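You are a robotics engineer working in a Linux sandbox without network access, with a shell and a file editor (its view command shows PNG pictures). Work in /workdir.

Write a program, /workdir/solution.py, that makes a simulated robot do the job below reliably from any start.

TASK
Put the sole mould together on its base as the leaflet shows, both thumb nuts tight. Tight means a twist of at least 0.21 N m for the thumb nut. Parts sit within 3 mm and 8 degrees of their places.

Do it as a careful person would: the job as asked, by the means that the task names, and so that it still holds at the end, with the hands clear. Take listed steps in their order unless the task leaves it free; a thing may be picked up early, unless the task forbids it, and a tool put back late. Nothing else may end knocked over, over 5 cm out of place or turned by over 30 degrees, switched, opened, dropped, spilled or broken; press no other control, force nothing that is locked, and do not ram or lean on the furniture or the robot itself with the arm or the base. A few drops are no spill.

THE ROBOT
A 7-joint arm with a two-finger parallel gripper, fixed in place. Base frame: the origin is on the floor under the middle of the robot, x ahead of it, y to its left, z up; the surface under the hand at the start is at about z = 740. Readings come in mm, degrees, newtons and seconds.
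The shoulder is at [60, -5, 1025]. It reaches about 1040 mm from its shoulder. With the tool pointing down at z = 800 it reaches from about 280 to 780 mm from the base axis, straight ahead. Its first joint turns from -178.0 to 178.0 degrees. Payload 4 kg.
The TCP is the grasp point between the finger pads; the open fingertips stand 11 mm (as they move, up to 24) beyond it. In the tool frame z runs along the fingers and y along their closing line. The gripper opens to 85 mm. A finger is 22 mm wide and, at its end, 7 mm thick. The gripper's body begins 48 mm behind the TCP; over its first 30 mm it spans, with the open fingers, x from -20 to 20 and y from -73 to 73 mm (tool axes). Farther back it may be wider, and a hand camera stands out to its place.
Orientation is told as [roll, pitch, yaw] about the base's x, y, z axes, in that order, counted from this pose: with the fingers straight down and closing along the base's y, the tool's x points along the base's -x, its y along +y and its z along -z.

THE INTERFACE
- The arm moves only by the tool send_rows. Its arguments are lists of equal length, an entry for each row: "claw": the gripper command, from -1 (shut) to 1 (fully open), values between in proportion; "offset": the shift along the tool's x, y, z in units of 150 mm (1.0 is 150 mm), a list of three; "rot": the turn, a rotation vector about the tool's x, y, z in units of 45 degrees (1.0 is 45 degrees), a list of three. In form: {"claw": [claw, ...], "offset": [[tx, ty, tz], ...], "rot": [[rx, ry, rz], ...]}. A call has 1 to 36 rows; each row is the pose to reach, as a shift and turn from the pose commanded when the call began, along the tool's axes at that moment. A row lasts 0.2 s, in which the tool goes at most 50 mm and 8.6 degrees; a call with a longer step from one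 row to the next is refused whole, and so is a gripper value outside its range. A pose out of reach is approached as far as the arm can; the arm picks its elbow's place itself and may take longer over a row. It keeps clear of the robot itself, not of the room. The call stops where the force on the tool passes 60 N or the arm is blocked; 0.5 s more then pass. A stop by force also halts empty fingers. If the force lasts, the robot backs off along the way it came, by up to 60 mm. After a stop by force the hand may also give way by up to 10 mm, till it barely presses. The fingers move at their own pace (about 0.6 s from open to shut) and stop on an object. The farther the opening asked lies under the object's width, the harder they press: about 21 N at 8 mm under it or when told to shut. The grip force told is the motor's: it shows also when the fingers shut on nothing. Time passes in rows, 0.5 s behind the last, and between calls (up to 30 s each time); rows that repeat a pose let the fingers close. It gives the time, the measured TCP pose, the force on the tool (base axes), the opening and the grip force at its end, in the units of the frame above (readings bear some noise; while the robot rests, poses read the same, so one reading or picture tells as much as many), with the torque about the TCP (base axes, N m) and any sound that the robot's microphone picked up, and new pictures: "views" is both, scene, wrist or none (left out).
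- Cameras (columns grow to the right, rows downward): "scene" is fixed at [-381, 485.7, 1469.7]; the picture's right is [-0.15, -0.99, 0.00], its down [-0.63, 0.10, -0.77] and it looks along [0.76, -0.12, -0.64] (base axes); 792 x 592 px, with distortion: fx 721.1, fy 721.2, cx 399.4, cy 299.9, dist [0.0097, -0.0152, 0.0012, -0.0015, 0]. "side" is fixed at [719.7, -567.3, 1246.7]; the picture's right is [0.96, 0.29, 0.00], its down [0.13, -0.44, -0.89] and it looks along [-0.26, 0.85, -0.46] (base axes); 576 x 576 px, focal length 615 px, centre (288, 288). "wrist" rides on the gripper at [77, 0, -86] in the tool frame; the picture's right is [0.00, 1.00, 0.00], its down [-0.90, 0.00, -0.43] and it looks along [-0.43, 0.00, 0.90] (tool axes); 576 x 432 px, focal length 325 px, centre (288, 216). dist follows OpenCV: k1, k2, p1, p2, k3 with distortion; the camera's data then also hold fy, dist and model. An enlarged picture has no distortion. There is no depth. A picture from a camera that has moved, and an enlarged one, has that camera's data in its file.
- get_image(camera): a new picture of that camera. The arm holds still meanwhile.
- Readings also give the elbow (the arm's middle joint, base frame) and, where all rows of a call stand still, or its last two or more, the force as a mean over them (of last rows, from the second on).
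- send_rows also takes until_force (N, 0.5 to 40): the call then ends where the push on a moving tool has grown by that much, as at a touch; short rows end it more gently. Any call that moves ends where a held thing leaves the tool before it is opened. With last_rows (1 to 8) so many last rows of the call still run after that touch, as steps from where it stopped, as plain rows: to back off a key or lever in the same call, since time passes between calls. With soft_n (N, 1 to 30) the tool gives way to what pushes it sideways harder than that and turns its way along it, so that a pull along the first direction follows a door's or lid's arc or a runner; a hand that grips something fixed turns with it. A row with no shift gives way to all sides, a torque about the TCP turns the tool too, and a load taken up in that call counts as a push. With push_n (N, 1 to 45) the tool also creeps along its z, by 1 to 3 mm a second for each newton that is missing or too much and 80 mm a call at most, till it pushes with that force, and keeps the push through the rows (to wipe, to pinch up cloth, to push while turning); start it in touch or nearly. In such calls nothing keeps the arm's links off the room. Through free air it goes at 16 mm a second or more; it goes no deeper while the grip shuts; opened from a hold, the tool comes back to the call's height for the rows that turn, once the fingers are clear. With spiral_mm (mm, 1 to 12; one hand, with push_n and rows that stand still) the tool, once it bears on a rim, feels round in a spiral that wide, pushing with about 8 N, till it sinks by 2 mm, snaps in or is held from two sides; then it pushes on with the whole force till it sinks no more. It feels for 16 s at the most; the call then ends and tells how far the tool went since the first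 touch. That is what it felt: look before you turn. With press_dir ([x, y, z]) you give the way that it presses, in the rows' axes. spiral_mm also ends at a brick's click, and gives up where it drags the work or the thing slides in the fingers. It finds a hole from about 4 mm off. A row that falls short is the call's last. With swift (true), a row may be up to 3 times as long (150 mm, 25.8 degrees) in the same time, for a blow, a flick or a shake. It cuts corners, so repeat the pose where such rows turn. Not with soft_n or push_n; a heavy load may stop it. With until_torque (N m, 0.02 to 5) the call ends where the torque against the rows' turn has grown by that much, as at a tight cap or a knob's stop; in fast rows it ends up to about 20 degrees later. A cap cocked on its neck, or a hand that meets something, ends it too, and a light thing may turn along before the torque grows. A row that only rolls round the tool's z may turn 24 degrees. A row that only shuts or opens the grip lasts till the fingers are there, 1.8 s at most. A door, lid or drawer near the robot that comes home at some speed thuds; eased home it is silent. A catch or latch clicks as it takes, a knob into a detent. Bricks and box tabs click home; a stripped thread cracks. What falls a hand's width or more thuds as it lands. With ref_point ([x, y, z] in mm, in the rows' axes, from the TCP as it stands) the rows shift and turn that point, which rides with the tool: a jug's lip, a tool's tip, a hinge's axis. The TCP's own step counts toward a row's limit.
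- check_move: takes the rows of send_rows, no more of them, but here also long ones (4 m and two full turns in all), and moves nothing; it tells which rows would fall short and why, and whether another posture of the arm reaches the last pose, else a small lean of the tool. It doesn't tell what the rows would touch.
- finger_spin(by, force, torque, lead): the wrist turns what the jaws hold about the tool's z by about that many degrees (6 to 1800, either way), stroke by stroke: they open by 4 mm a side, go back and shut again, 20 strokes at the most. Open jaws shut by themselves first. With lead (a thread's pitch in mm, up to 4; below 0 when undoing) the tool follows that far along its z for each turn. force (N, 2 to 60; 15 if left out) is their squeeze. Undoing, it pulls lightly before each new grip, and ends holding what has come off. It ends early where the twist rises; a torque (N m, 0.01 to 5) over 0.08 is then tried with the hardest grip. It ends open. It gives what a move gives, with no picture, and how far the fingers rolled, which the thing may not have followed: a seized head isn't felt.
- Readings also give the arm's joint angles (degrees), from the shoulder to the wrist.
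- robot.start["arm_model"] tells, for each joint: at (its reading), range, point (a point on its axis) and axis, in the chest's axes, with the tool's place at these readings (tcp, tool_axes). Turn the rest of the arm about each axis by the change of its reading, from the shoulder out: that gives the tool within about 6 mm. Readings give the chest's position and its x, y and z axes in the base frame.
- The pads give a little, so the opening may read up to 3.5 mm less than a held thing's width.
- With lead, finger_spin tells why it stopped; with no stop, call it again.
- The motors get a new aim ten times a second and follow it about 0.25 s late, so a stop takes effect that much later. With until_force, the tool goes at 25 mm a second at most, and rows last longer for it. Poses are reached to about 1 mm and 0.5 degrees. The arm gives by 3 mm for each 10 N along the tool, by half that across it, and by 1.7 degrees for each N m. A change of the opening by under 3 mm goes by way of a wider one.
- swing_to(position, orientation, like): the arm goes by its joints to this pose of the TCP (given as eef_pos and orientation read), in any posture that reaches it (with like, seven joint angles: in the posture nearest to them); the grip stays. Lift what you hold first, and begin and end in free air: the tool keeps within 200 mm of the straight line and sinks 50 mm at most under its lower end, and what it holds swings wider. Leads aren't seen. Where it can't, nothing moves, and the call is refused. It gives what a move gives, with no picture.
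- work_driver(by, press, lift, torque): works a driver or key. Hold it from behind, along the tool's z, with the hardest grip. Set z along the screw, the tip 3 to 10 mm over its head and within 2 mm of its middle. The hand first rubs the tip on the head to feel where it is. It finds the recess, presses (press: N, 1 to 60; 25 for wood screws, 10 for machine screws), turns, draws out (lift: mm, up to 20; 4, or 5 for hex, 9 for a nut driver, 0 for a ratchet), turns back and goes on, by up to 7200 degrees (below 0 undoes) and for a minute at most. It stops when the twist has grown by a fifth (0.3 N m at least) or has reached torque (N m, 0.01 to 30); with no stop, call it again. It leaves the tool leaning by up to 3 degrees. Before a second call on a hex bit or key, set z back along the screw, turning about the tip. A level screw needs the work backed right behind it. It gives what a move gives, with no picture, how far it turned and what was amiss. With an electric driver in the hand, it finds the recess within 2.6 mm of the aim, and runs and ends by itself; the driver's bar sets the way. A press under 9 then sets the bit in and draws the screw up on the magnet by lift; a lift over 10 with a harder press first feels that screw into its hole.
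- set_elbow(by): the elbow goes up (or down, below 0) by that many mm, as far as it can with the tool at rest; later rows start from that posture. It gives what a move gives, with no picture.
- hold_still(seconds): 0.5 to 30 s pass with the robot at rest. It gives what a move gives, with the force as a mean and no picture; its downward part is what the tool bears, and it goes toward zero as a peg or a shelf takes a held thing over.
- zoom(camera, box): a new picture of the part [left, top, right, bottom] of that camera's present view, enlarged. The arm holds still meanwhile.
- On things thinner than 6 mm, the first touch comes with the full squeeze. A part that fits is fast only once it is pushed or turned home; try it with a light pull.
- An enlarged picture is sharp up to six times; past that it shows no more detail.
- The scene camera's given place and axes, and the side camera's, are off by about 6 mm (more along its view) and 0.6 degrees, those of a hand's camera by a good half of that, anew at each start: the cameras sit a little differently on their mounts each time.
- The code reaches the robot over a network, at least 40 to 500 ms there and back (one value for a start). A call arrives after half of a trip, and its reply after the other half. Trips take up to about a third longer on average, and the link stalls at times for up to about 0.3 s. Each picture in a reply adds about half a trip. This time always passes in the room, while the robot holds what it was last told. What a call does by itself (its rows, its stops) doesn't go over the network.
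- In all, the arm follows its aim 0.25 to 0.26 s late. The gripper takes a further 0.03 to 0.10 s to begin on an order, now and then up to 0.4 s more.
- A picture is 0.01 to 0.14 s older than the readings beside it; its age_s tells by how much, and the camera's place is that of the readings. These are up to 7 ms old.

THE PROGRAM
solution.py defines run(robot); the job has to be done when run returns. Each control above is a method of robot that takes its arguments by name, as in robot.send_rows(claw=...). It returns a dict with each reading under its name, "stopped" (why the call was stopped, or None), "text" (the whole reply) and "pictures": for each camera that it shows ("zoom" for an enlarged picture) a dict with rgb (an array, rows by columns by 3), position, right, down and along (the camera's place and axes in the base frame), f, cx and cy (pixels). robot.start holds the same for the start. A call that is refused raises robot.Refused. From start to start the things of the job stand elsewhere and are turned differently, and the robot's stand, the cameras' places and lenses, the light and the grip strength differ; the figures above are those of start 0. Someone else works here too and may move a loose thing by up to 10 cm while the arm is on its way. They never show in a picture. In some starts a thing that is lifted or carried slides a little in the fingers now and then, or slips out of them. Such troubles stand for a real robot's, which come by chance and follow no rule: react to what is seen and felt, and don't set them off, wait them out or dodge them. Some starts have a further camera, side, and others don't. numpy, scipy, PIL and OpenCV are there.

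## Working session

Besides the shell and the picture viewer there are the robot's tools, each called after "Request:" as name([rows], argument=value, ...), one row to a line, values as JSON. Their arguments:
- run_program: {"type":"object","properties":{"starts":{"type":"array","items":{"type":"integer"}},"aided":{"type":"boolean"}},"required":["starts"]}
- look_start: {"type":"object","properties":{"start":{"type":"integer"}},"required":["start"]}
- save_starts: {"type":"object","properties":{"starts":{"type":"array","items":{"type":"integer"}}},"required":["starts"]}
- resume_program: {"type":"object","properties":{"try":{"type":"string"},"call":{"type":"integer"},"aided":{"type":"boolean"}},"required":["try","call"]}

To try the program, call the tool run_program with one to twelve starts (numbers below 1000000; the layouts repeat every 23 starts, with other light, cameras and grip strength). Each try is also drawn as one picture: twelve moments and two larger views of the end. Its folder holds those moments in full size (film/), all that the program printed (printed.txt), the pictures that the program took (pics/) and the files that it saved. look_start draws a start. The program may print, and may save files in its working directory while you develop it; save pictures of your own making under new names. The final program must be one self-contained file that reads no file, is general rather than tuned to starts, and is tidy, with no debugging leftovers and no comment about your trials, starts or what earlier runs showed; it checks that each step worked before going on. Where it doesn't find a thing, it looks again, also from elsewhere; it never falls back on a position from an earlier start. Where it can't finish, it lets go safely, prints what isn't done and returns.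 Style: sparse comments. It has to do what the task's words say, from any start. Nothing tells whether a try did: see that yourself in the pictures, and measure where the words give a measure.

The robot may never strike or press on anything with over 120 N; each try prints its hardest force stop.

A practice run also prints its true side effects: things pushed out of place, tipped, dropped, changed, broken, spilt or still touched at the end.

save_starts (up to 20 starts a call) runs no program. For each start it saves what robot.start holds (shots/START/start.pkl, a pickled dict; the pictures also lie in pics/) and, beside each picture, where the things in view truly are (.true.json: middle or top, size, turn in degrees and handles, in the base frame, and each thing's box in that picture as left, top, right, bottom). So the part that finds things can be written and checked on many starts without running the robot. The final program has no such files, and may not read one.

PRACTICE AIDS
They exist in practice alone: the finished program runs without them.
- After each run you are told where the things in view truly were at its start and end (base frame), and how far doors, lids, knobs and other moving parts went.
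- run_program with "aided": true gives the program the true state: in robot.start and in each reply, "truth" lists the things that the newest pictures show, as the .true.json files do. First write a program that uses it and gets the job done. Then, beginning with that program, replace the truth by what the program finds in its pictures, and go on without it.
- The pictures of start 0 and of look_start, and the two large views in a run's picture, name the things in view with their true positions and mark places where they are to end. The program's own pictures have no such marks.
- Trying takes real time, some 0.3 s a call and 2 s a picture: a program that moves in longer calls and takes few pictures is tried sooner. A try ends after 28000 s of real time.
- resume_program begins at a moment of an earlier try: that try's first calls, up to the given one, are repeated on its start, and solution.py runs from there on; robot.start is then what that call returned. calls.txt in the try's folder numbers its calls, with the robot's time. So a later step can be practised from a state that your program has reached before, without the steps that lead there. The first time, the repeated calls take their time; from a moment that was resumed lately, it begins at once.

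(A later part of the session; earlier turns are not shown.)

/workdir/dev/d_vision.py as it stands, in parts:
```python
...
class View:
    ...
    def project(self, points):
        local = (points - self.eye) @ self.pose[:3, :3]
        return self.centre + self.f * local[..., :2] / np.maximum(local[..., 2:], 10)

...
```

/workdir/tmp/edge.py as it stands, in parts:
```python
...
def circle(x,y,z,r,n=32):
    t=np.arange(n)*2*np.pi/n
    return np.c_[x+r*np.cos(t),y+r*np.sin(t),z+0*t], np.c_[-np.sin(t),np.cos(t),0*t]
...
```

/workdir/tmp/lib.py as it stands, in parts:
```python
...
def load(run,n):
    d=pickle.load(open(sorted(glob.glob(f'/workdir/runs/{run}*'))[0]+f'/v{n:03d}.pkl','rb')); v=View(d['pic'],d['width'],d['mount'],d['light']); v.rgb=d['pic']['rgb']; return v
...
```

```bash
cd /workdir/runs/039_start124; awk '/== 1[67] /{f=1} f' log.txt | cut -c1-330 | grep -v ' nut  \| turned ' | tail -32; cat ../../tmp/lib.py; cat ../../tmp/s5.py
```

```text
== 16 thumb nut 1454
525 plan    cost 0.48 w28 tilt 0 lean 0 open 44 
528 seen    v105 thumb nut [-0.3 -0.2  0. ] [248.3 369.5 739.9]
531 grip    err [0.2 0.  0.1] [-0.1  0.2  0. ] F [ 0.8 -0.7 -0.7] w 27.9 20.2 t 1148.9
    ! 532 send_rows None ['heard: thud'] [315.4, 392.5, 851.2]
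   DROP [315.4, 392.5, 851.2]
    ! 533 send_rows None ['heard: thud'] [315.1, 392.6, 851.5]
>>> 533 Trying again: the part slipped out of the fingers.
541 found   v108 thumb nut
561 found   v118 thumb nut 0.22 [411.4 409.2 792.1] 73 0.22 [514.7 348.7 806.3] 114 0.41 [516.2 350.7 805.9] 114
568 found   v121 thumb nut
574 found   v124 thumb nut
594 found   v134 thumb nut 0.00 [393.5 385.4 785.2] 67 0.33 [ 12.7 470.7 762.2] 12 0.33 [ 12.9 470.8 762.3] 13 0.57 [573.3 407.6 796.5] 73 0.42 [554.4 386.2 809. ] 90 0.36 [481.7 314.9 808.5] 107 0.34 [ 12.4 478.4 764.6] 1 0.51 [ 799.9 -302.9  756.2] 90
600 inspect v137 thumb nut 0.15 0.13 [574.2 407.1 795.9] [-65.   61.5  44.6]
607 inspect v140 thumb nut 0.05 0.25 [ 799.5 -302.7  753.6] [-93.9 -34.5   0. ]
>>> 607 Giving up: the thumb nut was not found.
>>> 609 Not done: putting in the thumb nut, tightening the thumb nuts.
>>> 609 end 1816
import pickle,sys,time,glob
src=''.join(open('/workdir/dev/'+f).read() for f in ('a_base.py','b_arm.py','c_shapes.py','d_vision.py','e_plan.py','e2_fallen.py','f_job.py'))
exec(compile(src,'lib','exec'))
from mont import mont
np.set_printoptions(precision=2,suppress=True,linewidth=200)
def paint(view,rgb,bodies=(),s=1,hand=True,hidden=None):
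    im=cv2.resize(rgb[...,::-1],None,fx=s,fy=s,interpolation=cv2.INTER_CUBIC)
    if hand:
        for c in cv2.findContours(view.hand,cv2.RETR_LIST,cv2.CHAIN_APPROX_NONE)[0]: cv2.polylines(im,[(c*s).astype(np.int32)],True,(255,255,0))
    for shape,T in bodies:
        e,_=view.edges(shape,T,view.hand if hidden is None else hidden)
        for u,k in zip(view.project(apply(T,e[:,:3]))*s-.5,e[:,6]):
            cv2.circle(im,(int(u[0]*16),int(u[1]*16)),10,[(0,0,255),(255,0,255),(0,255,255)][int(k)],-1,cv2.LINE_AA,4)
    return im
M0=screw([2.22,0.09,4.52,0.05,0,0.12])
def load(run,n):
    d=pickle.load(open(sorted(glob.glob(f'/workdir/runs/{run}*'))[0]+f'/v{n:03d}.pkl','rb')); v=View(d['pic'],d['width'],d['mount'],d['light']); v.rgb=d['pic']['rgb']; return v
def crop(f,size=380,zoom=1.3,marks=True):
    v,s=f.view,f.shape
    c=v.project(apply(f.pose,[0,0,s.height/2])); h=int(max(20,max(s.reach,s.height*.4)*v.f/norm(v.eye-f.pose[:3,3])*zoom)); k=size/2/h
    A=np.array([[k,0,size/2-k*(c[0]-.5)-.5],[0,k,size/2-k*(c[1]-.5)-.5]])
    im=cv2.warpAffine(v.rgb[...,::-1],A,(size,size),flags=cv2.INTER_CUBIC)
    P=lambda u:tuple((((u-c)*k+size/2-.5)*16).astype(int).tolist())
    if hasattr(f,'matches') and f.matches: m_=f.matches[0]; f.points,f.marks,f.found=m_.points,m_.marks,m_.found
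    if hasattr(f,'points'):
        for u,m,ok in zip(v.project(apply(f.pose,f.points)),f.marks,f.found):
            if ok and marks: cv2.line(im,P(u),P(m),(0,255,0),1,cv2.LINE_AA,4)
            cv2.circle(im,P(u),16,(0,0,255) if ok else (255,0,0),-1,cv2.LINE_AA,4)
    cv2.putText(im,f'{f.quality:.2f}',(5,size-8),0,.6,(255,255,255),2)
    return im
SH={s.name:s for s in list(globals().values()) if isinstance(s,Shape)}
def fits(run):
    return pickle.load(open(sorted(glob.glob(f'/workdir/runs/{run}*'))[0]+'/fits.pkl','rb'))
def show(v,shape,T,size=380,zoom=1.3,text='',hidden=None,floor=0):
    f=Fit.__new__(Fit); f.view,f.shape,f.pose,f.quality=v,shape,T,0
    e,_=v.edges(shape,T,v.hidden() if hidden is None else hidden,floor); f.points=e[:,:3]; f.found=np.ones(len(e),bool); f.marks=np.zeros((len(e),2))
    im=crop(f,size,zoom,False); im[-28:,:60]=0; cv2.putText(im,text,(5,size-8),0,.5,(255,255,255),1); return im
def state(run,name=None):
    f=sorted(glob.glob(f'/workdir/runs/{run}/state{name or "c*"}.pkl'))[0]; d=pickle.load(open(f,'rb'))
    job=Job.__new__(Job); T=d['things']; job.things=[Thing(SH[n],p) for n,p,h in T]
    for t,(n,p,h) in zip(job.things,T): t.host=None if h is None else job.things[h]
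    job.base=job.things[0]; job.table=d["table"]; job.fumbles=[]; job.ground=d['ground']; job.mount=d['mount']
    solid=cv2.morphologyEx(job.ground,cv2.MORPH_CLOSE,np.ones((9,9))); job.off_table=cv2.distanceTransform(1-solid,cv2.DIST_L2,3)*GROUND_CELL
    return job
import sys
from lib import *
job=state('029_start30','0'); seat=job.base.pose@STEPS[0][2]
for g,w,a in holds(WAIST):
    if a<0.6: print(w,drop_off(WAIST,seat,inv(g),w,job.relief(seat))[0])
def stable(shape):
    pts=shape.corners-shape.middle; A=np.arange(360); h=np.array([(pts[:,:2]@[np.cos(a),np.sin(a)]).max() for a in np.radians(A)])
    return [int(a) for a in A if h[a]<=min(h[(a+k)%360] for k in range(-3,4))]
rng=np.random.default_rng(0)
off=np.zeros((441,421),np.float32)
for name in sys.argv[1:]:
    shape=[s for n,s in SH.items() if n.startswith(name)][0]
    for tag,R in [('flip',turn(x=180))]+[(a,turn(y=90)@turn(z=-a)) for a in stable(shape)]:
        res=[];t=time.time()
        for r,yaw in ((400,10),(400,100),(550,200),(550,290),(740,45),(740,135)):
            R0=shift(*-apply(R,shape.middle)[:2],-apply(R,shape.corners)[:,2].min())@R
            pose=flat(*polar(r,10,740),yaw+10)@R0; th=Thing(shape,pose)
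            p=Regrip(shape,pose,Relief([th],pose[:3,3],740,off,[]),Relief([],pose[:3,3],740,off,[]))
            res.append(f'{p.cost:5.1f} L{p.left} w{p.width:.0f}' if p.cost<1e3 else 'none')
        print(name,tag,' | '.join(res),round((time.time()-t)/6,1))
```

```bash
cd /workdir/runs; sed -n '/>>> 168/,/^== /p' 039_start118/log.txt | cut -c1-170 | head -60; echo; sed -n '/>>> 125/,/^== /p' 039_start119/log.txt | cut -c1-170 | head -40
```

```text
>>> 168 Trying again: the part slipped out of the fingers.
176 found   v40 guide pin 0.95 [506.5 332.9 746.8] 90
182 inspect v43 guide pin 0.97 0.96 [506.6 332.9 746.7] [-46.1  88.8  -0. ]
185 taper   1.2874053
   admit guide pin [506.6 332.9 745.4] slant 90 fallen True
185 regrip  guide pin cost 8.1 left 0 w 10 open 28 pick tilt 55 roll -101 put tilt 35
>>> 189 Trying again: the fingers met something beside the guide pin.
198 found   v48 guide pin 0.96 [506.1 334.  747.7] 90
204 inspect v51 guide pin 0.95 0.96 [506.8 332.9 747. ] [-45.8  88.9  -0. ]
207 taper   1.4455304
   admit guide pin [506.8 332.9 745.4] slant 90 fallen True
207 regrip  guide pin cost 8.8 left 0 w 10 open 28 pick tilt 35 roll 81 put tilt 55
>>> 210 Trying again: the fingers met something beside the guide pin.
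218 found   v56 guide pin 0.96 [506.8 332.9 747.7] 90
224 inspect v59 guide pin 0.96 0.95 [506.8 332.6 746.7] [-46.   88.8   0. ]
227 taper   1.4006299
   admit guide pin [506.8 332.6 745.4] slant 90 fallen True
227 regrip  guide pin cost 9.6 left 0 w 10 open 28 pick tilt 55 roll -101 put tilt 35
>>> 231 Trying again: the fingers met something beside the guide pin.
240 found   v64 guide pin 0.96 [506.3 333.7 747.3] 90
246 inspect v67 guide pin 0.96 0.96 [506.4 333.7 746.7] [ 45.8 -88.9   0. ]
249 taper   -1.3503
   admit guide pin [506.4 333.7 745.4] slant 90 fallen True
249 regrip  guide pin cost 10.3 left 0 w 10 open 28 pick tilt 35 roll 80 put tilt 55
>>> 252 Trying again: the fingers met something beside the guide pin.
260 found   v72 guide pin 0.96 [506.7 333.  747.7] 90
266 inspect v75 guide pin 0.96 0.96 [506.1 333.7 746.6] [ 45.8 -88.9   0. ]
269 taper   -1.3593864
   admit guide pin [506.1 333.7 745.4] slant 90 fallen True
269 regrip  guide pin cost 13.5 left 1 w 10 open 28 pick tilt 0 roll -99 put tilt 0
273 grip    err [ 0.5 -0.2 -0.6] [0.1 0.  0.2] F [-1.1  0.2  0.9] w 9.8 26.2 t 568.2
273 setdown 3.9 6 [512.9 351.2 745.4] 573 -60
276 laid    err [0.3 0.  0.2] [0. 0. 0.] F [ 0.  -0.3  0.9] w 9.8 25.2 t 579.5
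286 inspect v80 guide pin 0.93 0.94 [488.5 359.9 746.3] [ 94.  -34.2   1.8]
289 taper   -1.6345934
   admit guide pin [488.5 359.9 745.8] slant 91 fallen True
289 regrip  guide pin cost 7.2 left 0 w 10 open 28 pick tilt 56 roll -61 put tilt 35
294 grip    err [ 0.   0.3 -0.2] [0.1 0.1 0.1] F [-0.2  0.6 -0.7] w 9.3 26.2 t 615.6
294 setdown 0.0 6 [489.  360.  738.4] 560 88
299 laid    err [ 0.6 -0.1  0.6] [ 0.1 -0.1 -0.1] F [-0.5 -0.6  0.2] w 9.3 26.5 t 632.2
   admit guide pin [489.  360.  765.9] slant 0 fallen False
302 plan    cost 0.39 w10 tilt 0 lean 0 open 26 
306 seen    v83 guide pin [-0.3 -2.4  5. ] [490.3 357.9 740.4]
309 grip    err [0.  0.5 0.2] [-0.1  0.  -0. ] F [-0.7 -0.1  0.2] w 9.7 26.2 t 653.0
311 held    v84 guide pin q0.76 u0.91 s0.77 [ 0.2  0.5 -0.2 -0.2  0.4 -0. ] F [-0.5 -0.3 -0.4] [ 4. -1.  1.] w 9.7
311 track   v84 base q0.88 u0.90 s0.65 [-0.1 -0.3 -0.  -0.  -0.   0. ]
315 down    err [-0.3 -0.4 -0.1] [0.1 0.1 0.1] F [0.8 0.8 0.1] w 9.7 25.8 t 667.5 [0. 0.]
321 track   v85 base q0.90 u0.91 s0.57 [-0.4 -0.  -0.  -0.   0.  -0. ]
321 placed  v85 guide pin q0.91 u0.71 s1.00 [ 0.1  0.   0.2 -0.1  0.  -0. ]
== 8 guide pin 839

>>> 125 Trying again: the part slipped out of the fingers.
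133 found   v33 heel core 0.90 [ 295.9 -317.2  743.5] 4
139 inspect v36 heel core 0.94 0.95 0.95 0.94 [ 295.7 -317.   743.7] [  -0.2   -0.9 -100. ]
   admit heel core [ 295.7 -317.   743.4] slant 0 fallen False
139 plan    cost 0.39 w19.6 tilt 0 lean 0 open 35.6 
>>> 142 Trying again: the heel core is not where it was.
149 found   v40 heel core 0.94 [ 295.9 -317.5  743.5] 174
155 inspect v43 heel core 0.95 0.95 0.94 0.95 [ 295.7 -317.1  743.5] [ -0.5   1.8 100. ]
   admit heel core [ 295.7 -317.1  743.4] slant 0 fallen False
155 plan    cost 0.39 w19.6 tilt 0 lean 0 open 35.6 
>>> 158 Trying again: the heel core is not where it was.
165 found   v47 heel core 0.97 [ 295.8 -317.3  743. ] 175
171 inspect v50 heel core 0.95 0.95 0.95 0.96 [ 295.6 -317.1  743.5] [  -0.1   -0.6 -100. ]
   admit heel core [ 295.6 -317.1  743.4] slant 0 fallen False
171 plan    cost 0.39 w19.6 tilt 0 lean 0 open 35.6 
>>> 174 Trying again: the heel core is not where it was.
181 found   v54 heel core 0.97 [ 295.9 -317.4  743.3] 174
187 inspect v57 heel core 0.94 0.94 0.94 0.94 [ 295.8 -317.   743.8] [  1.1  -3.2 -99.9]
   admit heel core [ 295.8 -317.   743.4] slant 0 fallen False
187 plan    cost 0.39 w19.6 tilt 0 lean 0 open 35.6 
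189 seen    v58 heel core [-0.4 -0.3 -0.6] [ 295.6 -317.4  738.9]
192 grip    err [-0.5  0.6  0.8] [ 0.1 -0.1  0.2] F [-0.9  0.1  0.7] w 20.0 35.7 t 389.3
195 held    v59 heel core q1.00 u0.98 s0.62 [-0.7  0.7 -0.5  0.   0.5  0.2] F [ 0.6  0.  -1.2] [1. 2. 0.] w 20.0
195 track   v59 base q1.00 u1.00 s0.41 [ 0.2 -0.1  0.   0.   0.   0. ]
199 down    err [-0.1  0.4 -0.6] [-0.2 -0.1  0.2] F [ 0.   0.8 -0.5] w 20.0 36.4 t 405.4 [0. 0.]
205 track   v60 base q1.00 u1.00 s0.50 [-0.3  0.   0.   0.   0.   0. ]
205 placed  v60 heel core q0.96 u0.97 s1.00 [ 0.5 -0.2  0.3 -0.1  0.2  0.1]
== 5 size plug 576
```

View /workdir/runs/039_start124/film.png

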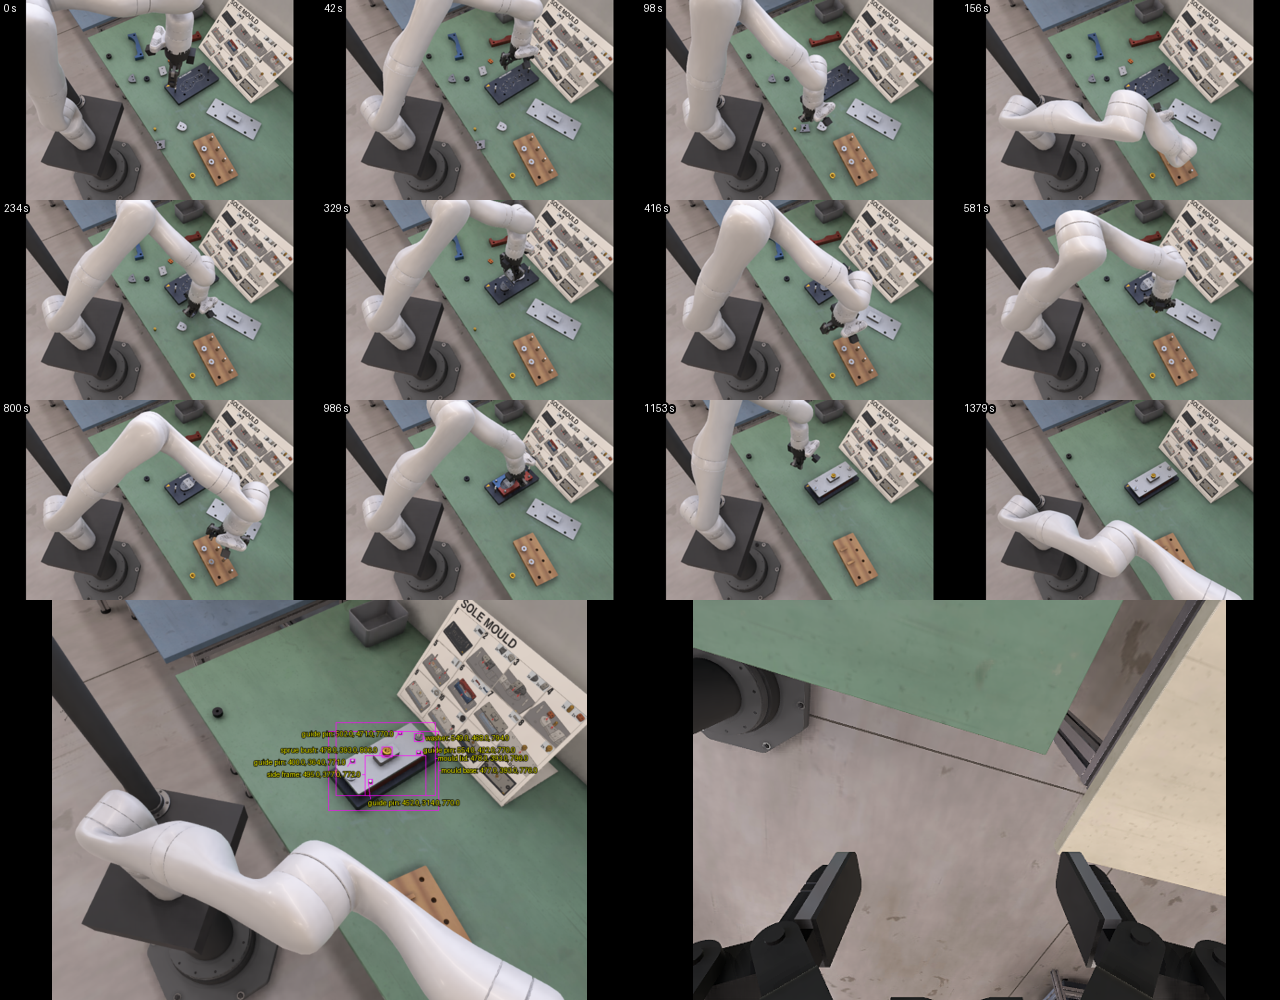

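```bash
cd /workdir/tmp; cat mont.py | head -20; cat > t1.py <<'E'
from lib import *
ims=[]
for n in list(range(106,119))+[119,120,121]:
    v=load('039_start124',n); im=v.rgb[...,::-1].copy(); cv2.putText(im,f'{n} {v.eye.round()}',(5,20),0,.7,(0,0,255),2); ims.append(cv2.resize(im,(432,324),interpolation=cv2.INTER_AREA))
cv2.imwrite('o.png',np.vstack([np.hstack(ims[i:i+4]) for i in range(0,16,4)]))
E
OMP_NUM_THREADS=1 python3 t1.py
```

```text
import cv2, numpy as np, sys
def mont(files, cols, out, scale=1.0, labels=None):
    ims=[cv2.imread(f) if isinstance(f,str) else f for f in files]
    h=max(i.shape[0] for i in ims); w=max(i.shape[1] for i in ims)
    rows=(len(ims)+cols-1)//cols
    M=np.zeros((rows*h,cols*w,3),np.uint8)
    for k,i in enumerate(ims):
        i=i.copy()
        if labels: cv2.putText(i,str(labels[k]),(5,20),0,0.7,(0,255,255),2)
        M[k//cols*h:k//cols*h+i.shape[0],k%cols*w:k%cols*w+i.shape[1]]=i
    if scale!=1: M=cv2.resize(M,None,fx=scale,fy=scale,interpolation=cv2.INTER_AREA if scale<1 else cv2.INTER_CUBIC)
    cv2.imwrite(out,M)
if __name__=='__main__':
    mont(sys.argv[4:],int(sys.argv[2]),sys.argv[1],float(sys.argv[3]),labels=[f.split('/')[-1][:-4] for f in sys.argv[4:]])
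```

View /workdir/tmp/o.png

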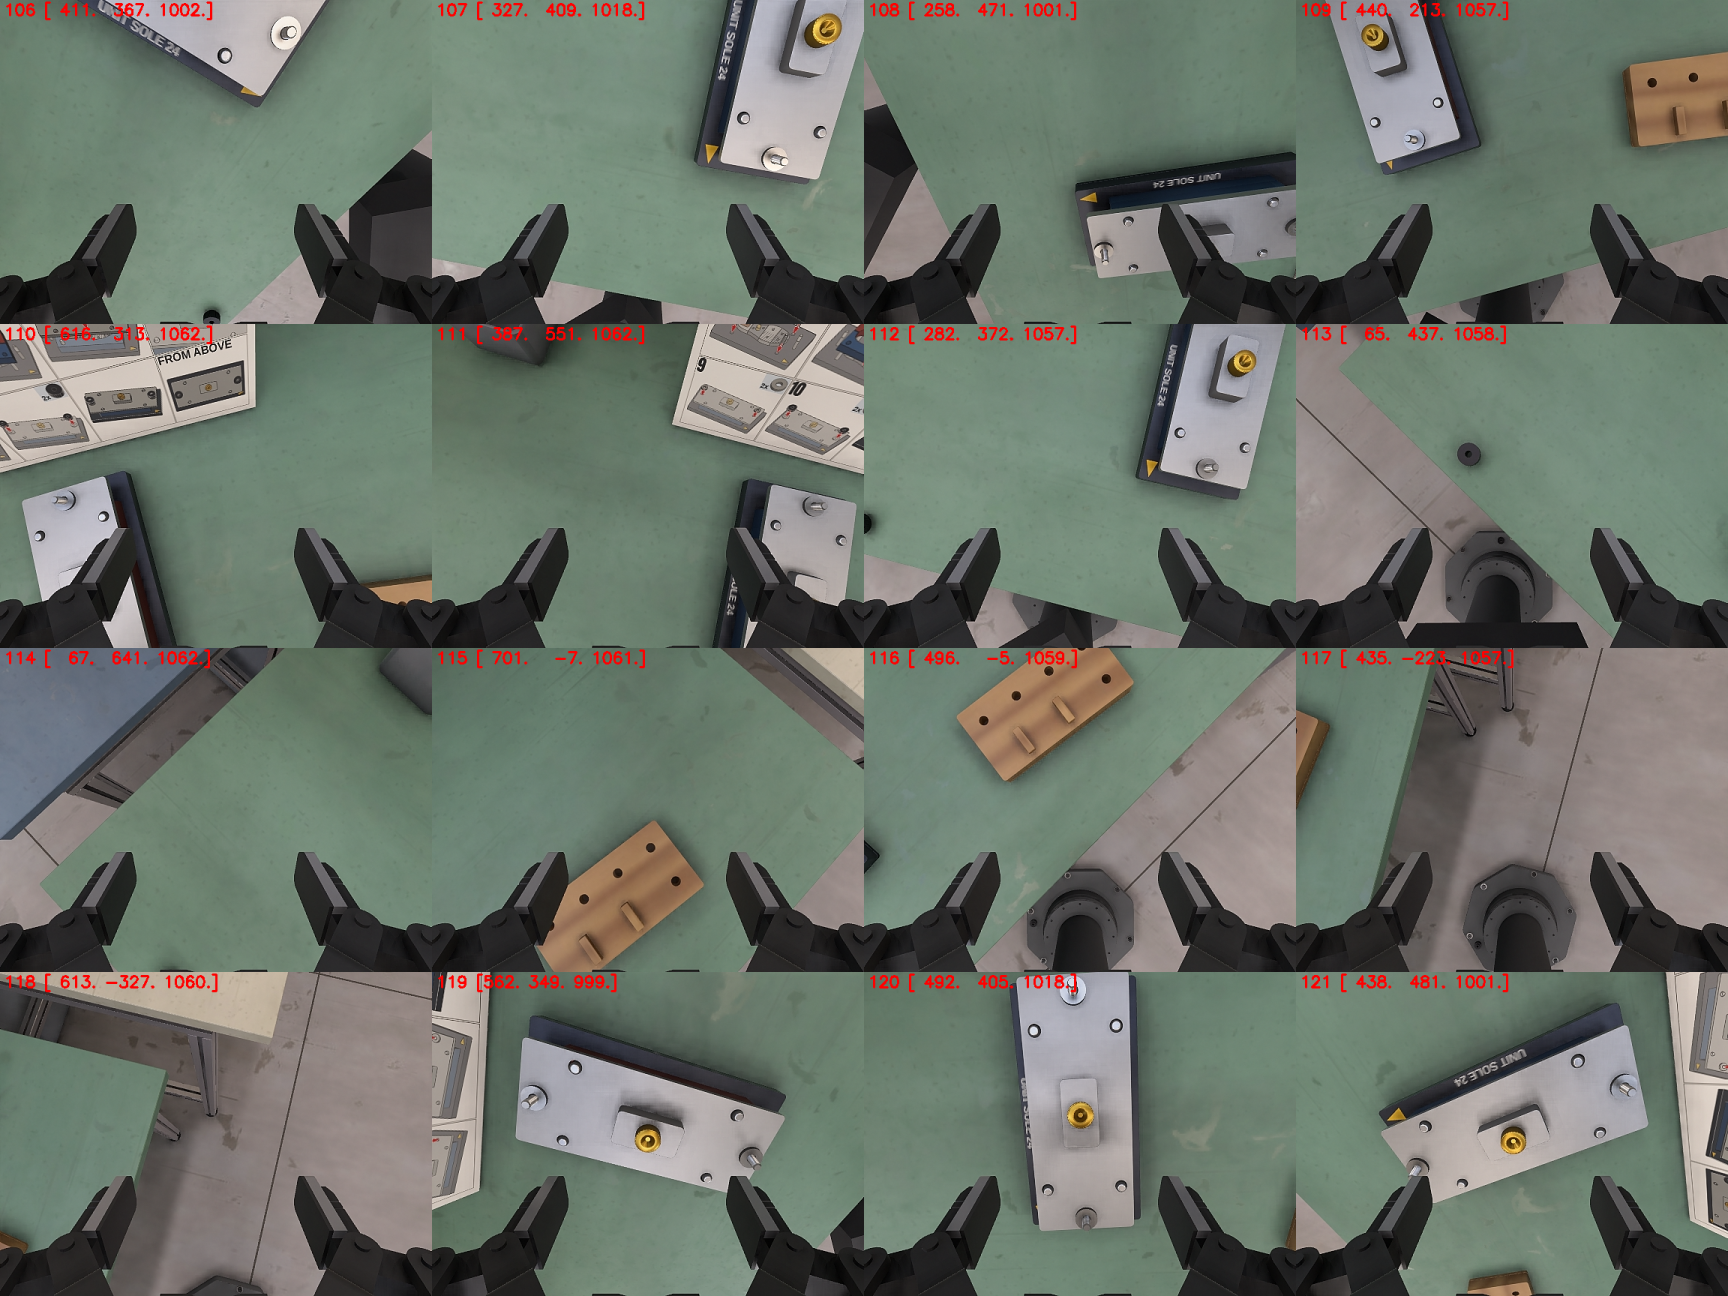

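```bash
cd /workdir/runs; sed -n '186,190p;207,211p' 039_start118/joints.txt | cut -c1-200; sed -n '/>>> 39 /,/^== /p' 039_start121/log.txt | cut -c1-170 | head -24; sed -n '/>>> 210 /,/^== /p' 039_start121/log.txt | cut -c1-170 | head -24; sed -n '/^def find/,$p' ../dev/d_vision.py | head -40; sed -n '/^def likely_places/,/^def find/p' ../dev/d_vision.py
```

```text
186 send_rows [499.1, 344.7, 839.8] [84.2, 83.8, 76.7, 56.3, -22.2, 87.5, -97.4] 27.5 [-0.8, 0.7, 0.1]
187 set_elbow [499.2, 344.3, 839.8] [68.2, 68.3, 20.2, 55.2, 27.8, 88.4, -126.7] 27.5 [0.3, -0.6, 0.2]
188 send_rows [499.2, 344.8, 804.1] [67.5, 71.6, 18.5, 54.3, 28.4, 87.0, -129.1] 27.5 [-0.5, -0.6, 0.3]
189 send_rows [499.8, 344.1, 793.6] [67.5, 72.2, 18.5, 54.8, 28.0, 85.7, -129.9] 27.5 [-0.3, 0.3, 0.0]
190 send_rows [497.8, 344.1, 838.6] [68.0, 68.2, 19.2, 55.5, 28.6, 88.5, -127.3] 27.5 [-0.5, 0.1, -0.1]
207 zoom None None None None
208 send_rows [505.6, 332.8, 846.3] [49.0, 55.4, -9.0, 66.9, 38.5, 79.8, 47.8] 27.6 [-0.3, 0.2, -0.3]
209 send_rows [505.5, 333.1, 807.5] [49.2, 58.6, -8.5, 67.8, 39.0, 76.4, 45.5] 27.6 [0.0, 0.3, -0.9]
210 send_rows [506.0, 333.1, 784.3] [49.1, 60.4, -8.3, 68.5, 39.3, 73.8, 44.1] 27.6 [0.3, -0.7, 1.0]
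211 send_rows [505.4, 333.6, 845.6] [49.1, 55.5, -8.9, 66.7, 38.3, 79.8, 47.7] 27.6 [0.9, -0.7, -0.1]
>>> 39 Trying again: the part slipped out of the fingers.
 47 found   v19 waist insert 0.78 [603.  479.6 759.3] 90 0.56 [734.3 511.9 756.2] 117 0.53 [638.6 616.2 763. ] 115 0.52 [701.4 548.7 761.3] 65 0.48 [743.5 490.6 761.5] 72
 53 inspect v22 waist insert 0.73 0.56 0.52 0.53 0.74 [602.7 479.7 760.1] [-77.4 -63.3  -0. ]
   admit waist insert [602.7 479.7 759.7] slant 90 fallen True
 53 regrip  waist insert cost 16.1 left 1 w 36 open 54 pick tilt 7 roll -2 put tilt 7
 57 grip    err [-0.5 -0.2  2.5] [ 0.   0.1 -0.1] F [-0.3  1.   1.2] w 46.0 23.8 t 153.7
>>> 58 Trying again: the fingers missed the waist insert.
 66 found   v25 waist insert 0.77 [604.8 477.3 759.1] 89 0.68 [627.4 639.1 757.2] 112 0.53 [697.4 552.1 764. ] 67 0.52 [778.2 453.3 774.1] 70 0.44 [583.7 681.2 766.2] 107
 72 inspect v28 waist insert 0.72 0.55 0.53 0.53 0.72 [604.9 477.4 759.8] [-77.1 -63.6  -0.1]
   admit waist insert [604.9 477.4 759.8] slant 90 fallen True
 72 regrip  waist insert cost 16.9 left 0 w 45.60985713129479 open 63.60985713129479 pick tilt 34 roll 167 put tilt 55
 76 grip    err [ 0.4 -0.7  0.4] [ 0.  -0.1 -0. ] F [0.1 0.  0.2] w 0.0 19.4 t 229.7
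>>> 77 Trying again: the fingers missed the waist insert.
 86 found   v31 waist insert 0.94 [629.1 475.6 745.8] 1
 93 inspect v34 waist insert 0.98 0.41 0.52 0.43 [629.2 475.7 745.5] [ -0.6  -0.1 100. ]
   admit waist insert [629.2 475.7 746.3] slant 0 fallen False
 93 plan    cost 1.07 w36 tilt 8 lean 0 open 52 
 95 seen    v35 waist insert [0.2 0.2 0.1] [626.3 475.1 740.3]
 98 grip    err [ 0.1 -0.5 -0.3] [ 0.2 -0.  -0.1] F [ 0.3 -0.1 -0.4] w 37.1 23.5 t 278.7
101 held    v36 waist insert q0.92 u0.93 s0.86 [ 0.  -0.4  0.   0.1  0.8 -1.2] F [-0.1  0.7 -0.6] [-2.  0.  1.] w 37.1
101 track   v36 base q0.99 u0.99 s0.43 [ 0.   0.2 -0.  -0.   0.  -0. ]
105 down    err [0.4 0.  8.9] [0.1 0.  0.2] F [-0.3  0.2  0.4] w 37.1 23.3 t 290.9 [0. 0.]
107 down    err [-0.   0.3  0.6] [0.2 0.  0.2] F [-0.1 -0.6  0.4] w 37.1 24.0 t 295.5 [0. 0.]
113 track   v37 base q0.99 u0.99 s0.72 [-0.1 -0.3 -0.  -0.  -0.  -0. ]
>>> 210 Trying again: the part slipped out of the fingers.
214 track   v56 base q0.98 u0.98 s0.49 [-0.1 -0.1 -0.  -0.  -0.  -0.1]
214 placed  v56 heel core q0.19 u0.19 s1.00 [-0.8 -0.5  0.4  0.2  0.3  0.1]
220 found   v59 heel core 0.94 [389.9 373.  744.2] 2
226 inspect v62 heel core 0.94 0.94 0.95 0.94 [390.  372.9 744.6] [   0.    -0.8 -100. ]
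   admit heel core [390.  372.9 744.8] slant 0 fallen False
226 plan    cost 0.39 w19.6 tilt 0 lean 0 open 35.6 
228 seen    v63 heel core [0.4 0.2 0.1] [390.4 373.  740.3]
231 grip    err [ 0.8 -0.7  1.4] [-0.  -0.2 -0. ] F [-0.5  0.5  0.2] w 19.7 24.2 t 534.6
233 held    v64 heel core q1.00 u0.99 s0.62 [-0.5 -0.4 -0.6  0.   0.7  0.1] F [-0.3  0.2 -0.9] [-1. -1.  0.] w 19.7
233 track   v64 base q1.00 u1.00 s0.38 [-0.2 -0.1 -0.   0.  -0.   0. ]
237 down    err [ 0.2  0.1 -0.6] [ 0.1 -0.1  0.2] F [-0.4 -0.4 -0.1] w 19.7 23.3 t 549.1 [0. 0.]
243 track   v65 base q0.98 u0.99 s0.50 [-0.   0.1 -0.  -0.  -0.   0. ]
243 placed  v65 heel core q0.99 u0.99 s1.00 [ 0.4 -0.3 -0.  -0.2  0.4 -0.2]
== 5 size plug 760
def find(view, shape, z, slack=LEVEL, near=None, within=np.inf, hidden=None, floor=0):
    """The fits of the shape standing on the height z, the surest first."""
    cell, hidden = 2.0 if shape.reach > 50 else 1.0, view.hidden() if hidden is None else hidden
    guesses = [T for places in likely_places(view, shape, z, cell, near, within)
               for T in level_matches(view, shape, z, cell, places)]
    if slack[2] > 1:
        guesses = [max((Fit(view, shape, raised(T, dz), slack, hidden, 6) for dz in (-8, 0, 8)), key=lambda f: f.quality).pose for T in guesses]
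    fits = [Fit(view, shape, T, slack, hidden, floor=floor) for T in guesses]
    return sorted((f for f in fits if f.quality > 0.55 and f.seen > 0.5 and f.looks_right()), key=lambda f: -f.quality)


def calibrate(fits):
    """The camera's mount and the base's pose that agree best with free fits of the base, and how much these disagree."""
    last, plate = fits[-1].pose, shift(z=PLATE)
    scatter, leeway = [0.4, 0.4, 0.6, 0.2, 0.2, 0.1], [4, 4, 5, 0.35, 0.35, 0.35]

    def base(v):
        return flat(*last[:3, 3] + v[6:9], heading(last) + v[9])

    def misses(v):
        seen = [fit.view.told @ screw(v) @ inv(fit.view.pose) @ fit.pose for fit in fits]
        return np.concatenate([*[unscrew(inv(base(v) @ plate) @ T @ plate) / scatter for T in seen], v[:6] / leeway])

    v = least_squares(misses, least_squares(misses, np.zeros(10), loss='soft_l1').x, loss='cauchy', f_scale=2).x
    return screw(v), base(v), np.median(abs(misses(v)))


def likely_places(view, shape, z, cell, near, within):
    """Groups of places that have the shape's colour and, in a wide search, the table or the rack round them."""
    top = z + shape.face.high
    corners = view.ground(view.size * pairs(0, 0, 1, 0, 0, 1, 1, 1), top)[:, :2]
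    low, high = np.maximum(corners.min(0), view.eye[:2] - 450), np.minimum(corners.max(0), view.eye[:2] + 450)
    xy, uv = plan_view(view, low, high, 2 * cell, top)
    window = (2 * int(min(shape.reach * 0.3, 15) / cell) + 1,) * 2
    broad = len(shape.skin) > 150
    likely = cv2.blur(sample(view.colour(shape.colour) + view.hand * np.float32(0.55 * broad), uv), window) > (0.6 if broad else 0.3)
    if near is not None:
        likely &= norm(xy - near[:2]) < within
    if within > 30 and likely.any():
        ring = view.project(lifted(disc(shape.reach + 12)[::3], 0) + lifted(xy[likely], top)[:, None])
        clear = view.colour('table') + view.colour('wood') + view.colour('navy') * (shape is PIN) + view.hand * np.float32(0.4)
        likely[likely] = sample(clear, ring, 0.4).mean(1) > 0.45
    count, groups = cv2.connectedComponents(cv2.dilate(likely.astype(np.uint8), np.ones((3, 3))))
    return [xy[groups == k] for k in range(1, count)]


def edge_maps(tone, seen, width):
    """For twelve directions of the normal, how well an edge runs by each pixel."""
    gx, gy = (cv2.Sobel(tone, cv2.CV_32F, k, 1 - k) / 8 for k in (1, 0))
    xx, xy, yy = (gx * gx).sum(2), (gx * gy).sum(2), (gy * gy).sum(2)
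    angle, strength, square = np.arctan2(2 * xy, xx - yy) / 2, np.sqrt(xx + yy), np.ones((3, 3))
    strength = (strength > 0.75 * cv2.dilate(strength, square)) * np.clip((strength - 2) / 6, 0, 1) * cv2.erode(seen, square)
    maps = [cv2.dilate(strength * cv2.pow(np.cos(angle - k * np.pi / 12), 12), np.ones((width, width))) for k in range(12)]
    return np.array([np.maximum(cv2.GaussianBlur(m, (width, width), 0), 0.4 * (1 - seen)) for m in maps])


def level_matches(view, shape, z, cell, places):
    """The level poses at these places that agree best with the picture's edges and colours."""
    top, margin = z + shape.face.high, cell * (int(shape.reach / cell) + 4)
    low = places.min(0) - margin
    xy, uv = plan_view(view, low, places.max(0) + margin, cell, top)
    stride = np.array([1, xy.shape[1]])
    at = np.round((places - low) / cell).astype(int) @ stride
    seen = 1 - sample(view.hidden().astype(np.float32), uv, 1)
    skin = np.maximum(sample(view.colour(shape.colour), uv), 0.5 * (1 - seen)).ravel()
    blur = max(0.3, 0.4 * cell * view.f / (view.eye[2] - top))
    tone = 170 * sample(cv2.GaussianBlur(view.glow, (0, 0), blur), uv) ** 0.25
    answers = edge_maps(tone, seen, 3).reshape(12, -1)

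    def cells(xy, yaw):
        return np.round(xy @ turn(z=yaw)[:2, :2].T / cell).astype(int) @ stride

    def response(lines, yaw, spots):
        xy, normals = (np.vstack(part) for part in zip(*lines))
        xy, normals = xy[::1 + len(xy) // 40], normals[::1 + len(xy) // 40]
        bins = np.round(np.arctan2(normals[:, 1], normals[:, 0]) * 12 / np.pi + yaw / 15).astype(int) % 12
        return answers[bins, spots[:, None] + cells(xy, yaw)].mean(1)

    scored = []
    for yaw in np.arange(0, 360 / shape.turns, min(12, 130 * cell / shape.reach)) if shape.turns else [0.0]:
        tint = skin[at[:, None] + cells(shape.skin[::1 + len(shape.skin) // 20], yaw)].mean(1)
        keep = np.flatnonzero(tint > 0.6)
        if not len(keep):
            continue
        score = response([shape.face.rim], yaw, at[keep])
        if shape.face.inner:
            score = 0.6 * score + 0.4 * response(shape.face.inner, yaw, at[keep])
        score *= 0.6 + 0.4 * tint[keep]
        scored += [(score[i], *places[keep[i]], yaw) for i in np.argsort(-score)[:20] if score[i] > 0.4]
    best = []
    for score, x, y, yaw in sorted(scored, reverse=True):
        if len(best) < 4 and all(np.hypot(x - a, y - b) > 5 * cell or abs(wrap((yaw - c) * shape.turns)) > 30
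                                 for _, a, b, c in best):
            best.append((score, x, y, yaw))
    return [flat(x, y, z, yaw) for score, x, y, yaw in best if score > 0.75 * best[0][0]]


def find(view, shape, z, slack=LEVEL, near=None, within=np.inf, hidden=None, floor=0):
```

```bash
cd /workdir/tmp; cat > t2.py <<'E'
from lib import *
ims=[]
for run,n in [('039_start119',37),('039_start119',58),('039_start118',42),('039_start118',39),('039_start115',124),('039_start121',20)]:
    v=load(run,n); im=v.rgb[...,::-1].copy(); cv2.putText(im,f'{run[-3:]} {n} {v.eye.round()}',(5,20),0,.7,(0,0,255),2); ims.append(im)
    if n==124: cv2.circle(im,tuple(v.project(np.array([476,24,745.])).astype(int).tolist()),25,(0,0,255))
cv2.imwrite('o.png',np.vstack([np.hstack(ims[i:i+3]) for i in range(0,6,3)]))
E
OMP_NUM_THREADS=1 python3 t2.py
```

```text
(no output)
```

View /workdir/tmp/o.png

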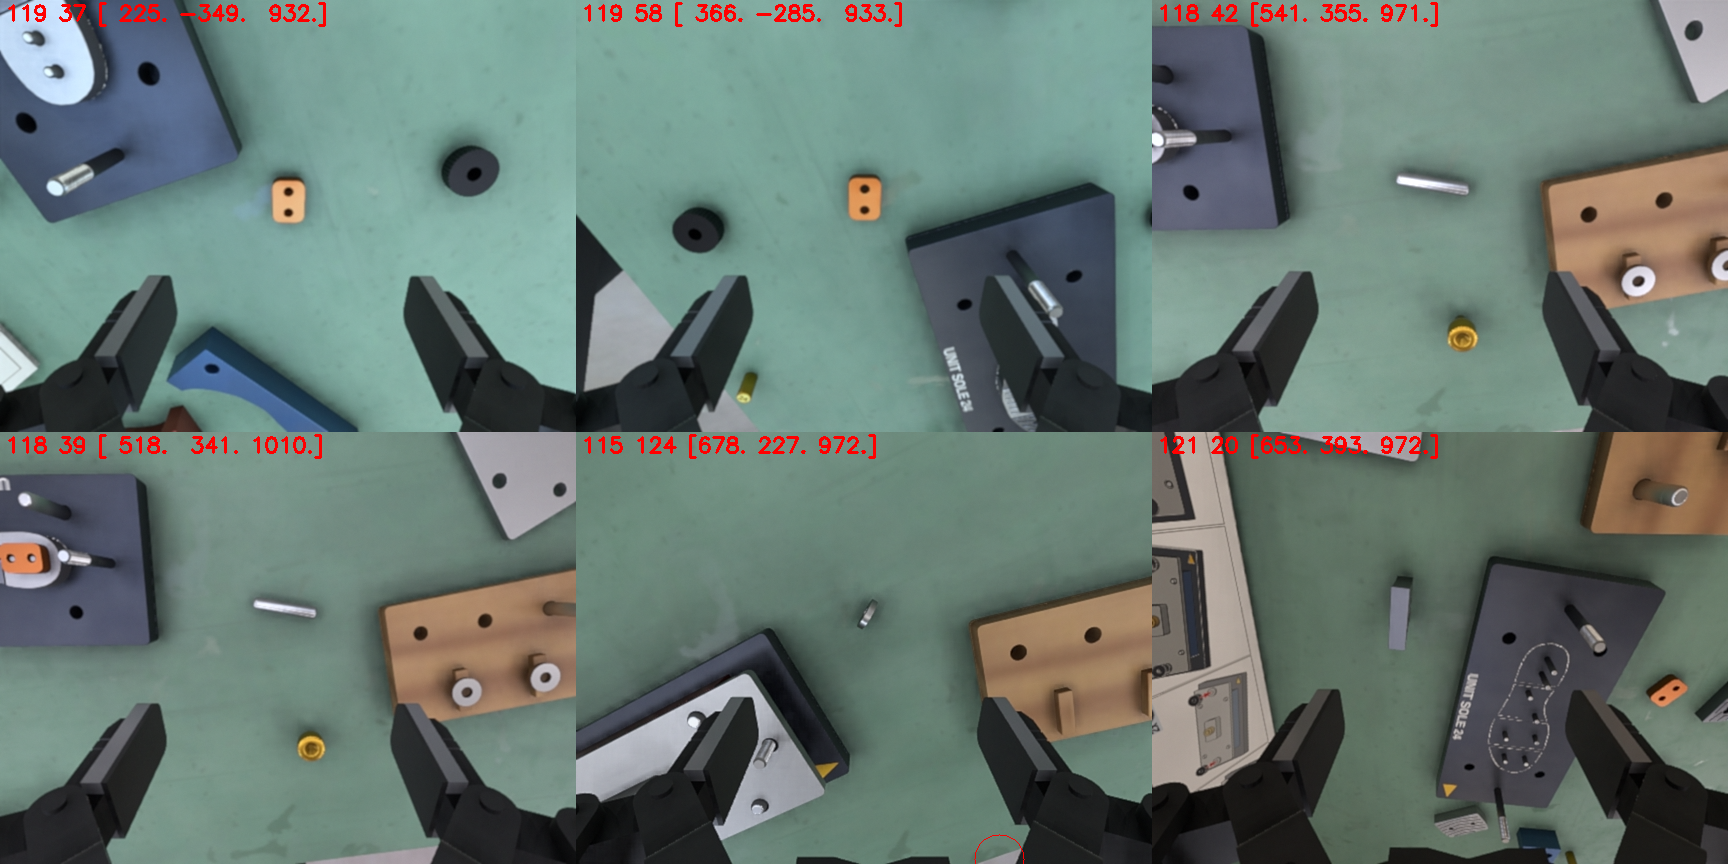

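```bash
cd /workdir/dev; sed -n '1,/^class Fit/p' d_vision.py | head -150; grep -n "def looks_right" -A16 d_vision.py
```

```text
# ---------------------------------------------------------------- vision

CAMERA = shift(76.7, 0, -86.5) @ turn(y=-25.5) @ turn(z=90)
# log(red / green), log(blue / green), tolerance, least and most brightness against the table
COLOURS = {'table': (-0.19, -0.13, 0.11, 0.2, 3), 'grey': (0.01, 0.04, 0.16, 0.55, 9), 'navy': (-0.06, 0.17, 0.16, 0, 0.9),
           'black': (0, 0.1, 0.2, 0, 0.7), 'blue': (-0.33, 0.33, 0.22, 0, 9), 'red': (0.7, -0.06, 0.3, 0, 9),
           'orange': (0.55, -0.55, 0.27, 0, 9), 'brass': (0.15, -0.8, 0.42, 0, 9), 'wood': (0.27, -0.3, 0.18, 0, 9)}
LEVEL = np.array([30, 30, 0.001, 0.001, 0.001, 20])
FREE = np.array([10, 10, 10, 20, 20, 20])
NUDGES = [screw(step) for step in 0.01 * np.eye(6)]


def block(*spans):
    """Corners of a block from (half x, least y, most y, z) cross-sections."""
    return np.array([(x, y, z) for half, a, b, z in spans for x in (-half, half) for y in (a, b)], float)


def finger_blocks(width):
    y, tip = width / 2, tip_reach(width)
    blocks = [block((11, y, y + 7.5, tip), (11, y, y + 13, tip - 38)),
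              block((14, y + 3, y + 19, tip - 34), (20, 8 + y / 3, 52 + y / 2, -62))]
    return blocks + [b * [1, -1, 1] for b in blocks]


def sample(image, uv, border=0):
    count = uv.size // 2
    places = np.resize(np.clip(uv - 0.5, -9, 9999).astype(np.float32), (count // 256 + 1, 256, 2))
    values = cv2.remap(image, places, None, cv2.INTER_LINEAR, borderValue=border)
    return values.reshape(-1, *image.shape[2:])[:count].reshape(uv.shape[:-1] + image.shape[2:])


class View:
    """A picture of the hand's camera. The mount is the camera's true place against its told one."""
    tolerance = 0.65

    def __init__(self, picture, width, mount, light=None):
        self.told = np.eye(4)
        self.told[:3] = np.c_[picture['right'], picture['down'], picture['along'], picture['position']]
        self.f, self.centre, self.width = picture['f'], np.array([picture['cx'], picture['cy']]), width
        rgb = picture['rgb'].astype(np.float32) + 4
        self.size = np.array(rgb.shape[1::-1])
        self.glow = cv2.GaussianBlur((rgb / 128) ** 2.2, (0, 0), 0.8)
        soft = np.log(cv2.GaussianBlur(rgb, (0, 0), 1.2))
        self.chroma = np.dstack([soft[..., 0] - soft[..., 1], soft[..., 2] - soft[..., 1], soft[..., 1]])
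        green = (self.chroma[..., :2].max(2) < -0.03) & (self.chroma[..., :2].sum(2) < -0.2)
        self.light = np.array([-0.19, -0.13, 4.9]) if light is None else light.copy()
        if green.mean() > 0.15:
            self.light = np.median(self.chroma[green], axis=0)
        self.masks = {}
        self.remount(mount)

    def remount(self, mount):
        self.pose = self.told @ mount
        self.eye = self.pose[:3, 3]
        self.tool = self.told @ inv(CAMERA)
        self.hand = np.zeros(self.size[::-1], np.uint8)
        for corners in finger_blocks(self.width):
            cv2.fillConvexPoly(self.hand, cv2.convexHull(self.project(apply(self.tool, corners)).astype(np.int32)), 1)

    def moved(self, tool):
        """The view's geometry as it would be with the tool at another pose."""
        other = copy(self)
        other.told = tool @ CAMERA
        other.remount(inv(self.told) @ self.pose)
        return other

    def project(self, points):
        local = (points - self.eye) @ self.pose[:3, :3]
        return self.centre + self.f * local[..., :2] / np.maximum(local[..., 2:], 10)

    def ground(self, uv, z):
        rays = np.c_[(uv - self.centre) / self.f, np.ones(len(uv))] @ self.pose[:3, :3].T
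        return self.eye + rays * (z - self.eye[2]) / np.minimum(rays[:, 2:], -0.2)

    def colour(self, name):
        if name not in self.masks:
            a, b, tolerance, least, most = COLOURS[name]
            c = self.chroma - (self.light - [*COLOURS['table'][:2], 0]).astype(np.float32)
            near, bright = np.hypot(c[..., 0] - a, np.maximum(c[..., 1], -0.9) - b) < tolerance, np.exp(c[..., 2])
            self.masks[name] = near & (bright > least) & (bright < most)
        return (self.masks[name] & (self.hand == 0)).astype(np.float32)

    def cover(self, mask, prism, T):
        for z in prism.levels:
            cv2.fillPoly(mask, [self.project(apply(T, lifted(prism.outline, z))).astype(np.int32)], 1)

    def skyline(self, things):
        """For each pixel, the height at which the fingers or one of these things block the view."""
        heights = np.zeros(self.size[::-1], np.float32)
        layers = [apply(t.pose, lifted(p.outline, z)) for t in things for p in t.shape.prisms for z in p.levels]
        for layer in sorted(layers, key=lambda layer: layer[:, 2].mean()):
            cv2.fillPoly(heights, [self.project(layer).astype(np.int32)], layer[:, 2].mean())
        return np.maximum(heights, self.hand * np.float32(9999))

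    def hidden(self, bodies=(), above=0):
        """The pixels taken up by the fingers and by the pieces of these things that rise above a height."""
        mask = self.hand.copy()
        for body in bodies:
            for prism in body.shape.prisms:
                if apply(body.pose, prism.corners)[:, 2].max() > above:
                    self.cover(mask, prism, body.pose)
        return cv2.dilate(mask, np.ones((5, 5), np.uint8))

    def edges(self, shape, T, hidden, floor=0):
        """The shape's edges that are in sight above the floor, and the share of its rims and holes they make up."""
        mask, eye, rows, total = hidden.copy(), apply(inv(T), self.eye), [], 0
        kinds = 2 if slant(T) < 45 else 3
        for prism in sorted(shape.prisms, key=lambda p: abs(np.clip(eye[2], p.low, p.high) - eye[2])):
            edges = prism.edges(eye)
            points = apply(T, edges[:, :3])
            uv = self.project(points)
            inside = (uv > 3).all(1) & (uv < self.size - 3).all(1)
            rows.append(edges[inside & (sample(mask, uv, 1) == 0) & (points[:, 2] > floor)])
            total += (edges[:, 6] < kinds).sum()
            self.cover(mask, prism, T)
        rows = np.vstack(rows)
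        return rows, (rows[:, 6] < kinds).sum() / max(total, 1)

    def nearest_edges(self, points, directions, span):
        """For each point, the picture's edge across its direction: place, normal and whether there is one."""
        uv = self.project(points)
        along = self.project(points + 0.01 * directions) - uv
        along /= norm(along)[:, None] + 1e-12
        normals = along[:, ::-1] * [-1, 1]
        steps = np.arange(-span - 1, span + 1.01, 0.5)
        line = uv[:, None] + normals[:, None] * steps[:, None]
        strips = [sample(self.glow, np.clip(line + k * along[:, None], 0.5, self.size - 0.5)) for k in (-1, 0, 1)]
        profile = sum(strips) / 3
        slope = norm(profile[:, 2:] - profile[:, :-2]) / 1.73
        askew = norm(strips[2] - strips[0])[:, 2:-2] / 3.46
        before, here, after = slope[:, :-2], slope[:, 1:-1], slope[:, 2:]
        contrast = 41 * here / profile[:, 2:-2].mean(2) ** 0.77
        peak = (here >= before) & (here > after) & (contrast > 2) & (askew < 0.6 * here)
        merit = peak * np.sqrt(np.minimum(contrast, 25)) * np.exp(-0.5 * (steps[2:-2] / span) ** 2)
        i = np.arange(len(uv)), merit.argmax(1)
        offset = steps[2:-2][i[1]] + 0.25 * (before - after)[i] / np.minimum((before + after - 2 * here)[i], -1e-9)
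        found = peak[i]
        return uv + normals * np.where(found, offset, 0)[:, None], normals, found


class Match:
    """A shape's edges in a view, each with the picture's nearest edge within some pixels."""

    def __init__(self, view, hidden, shape, T, floor, span, stage):
        self.view, self.scale = view, view.f / norm(T[:3, 3] - view.eye)
        self.pixels = np.geomspace(max(span * self.scale, 2.5), max(1.35 + view.tolerance, 0.6 * self.scale), 4)[stage]
        edges, self.seen = view.edges(shape, T, hidden, floor)
        self.points, self.kinds = edges[:, :3], edges[:, 6]
        if len(edges):
            self.marks, self.normals, self.found = view.nearest_edges(
199:    def looks_right(self):
200-        shape = self.shape
201-        spot = not shape.spot or self.tint(shape.spot[2], disc(1.5, *shape.spot[:2]), shape.face.high) > 0.6
202-        return spot and self.tint(shape.colour, shape.skin, shape.face.high) > 0.5
203-
204-
205-def plan_view(view, low, high, cell, z):
206-    """A grid on the height z, and where its points are in the picture."""
207-    grid = np.dstack(np.meshgrid(*(np.arange(a, b + cell, cell) for a, b in zip(low, high)), [z]))
208-    return grid[..., :2], view.project(grid)
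209-
210-
211-def likely_places(view, shape, z, cell, near, within):
212-    """Groups of places that have the shape's colour and, in a wide search, the table or the rack round them."""
213-    top = z + shape.face.high
214-    corners = view.ground(view.size * pairs(0, 0, 1, 0, 0, 1, 1, 1), top)[:, :2]
215-    low, high = np.maximum(corners.min(0), view.eye[:2] - 450), np.minimum(corners.max(0), view.eye[:2] + 450)
```

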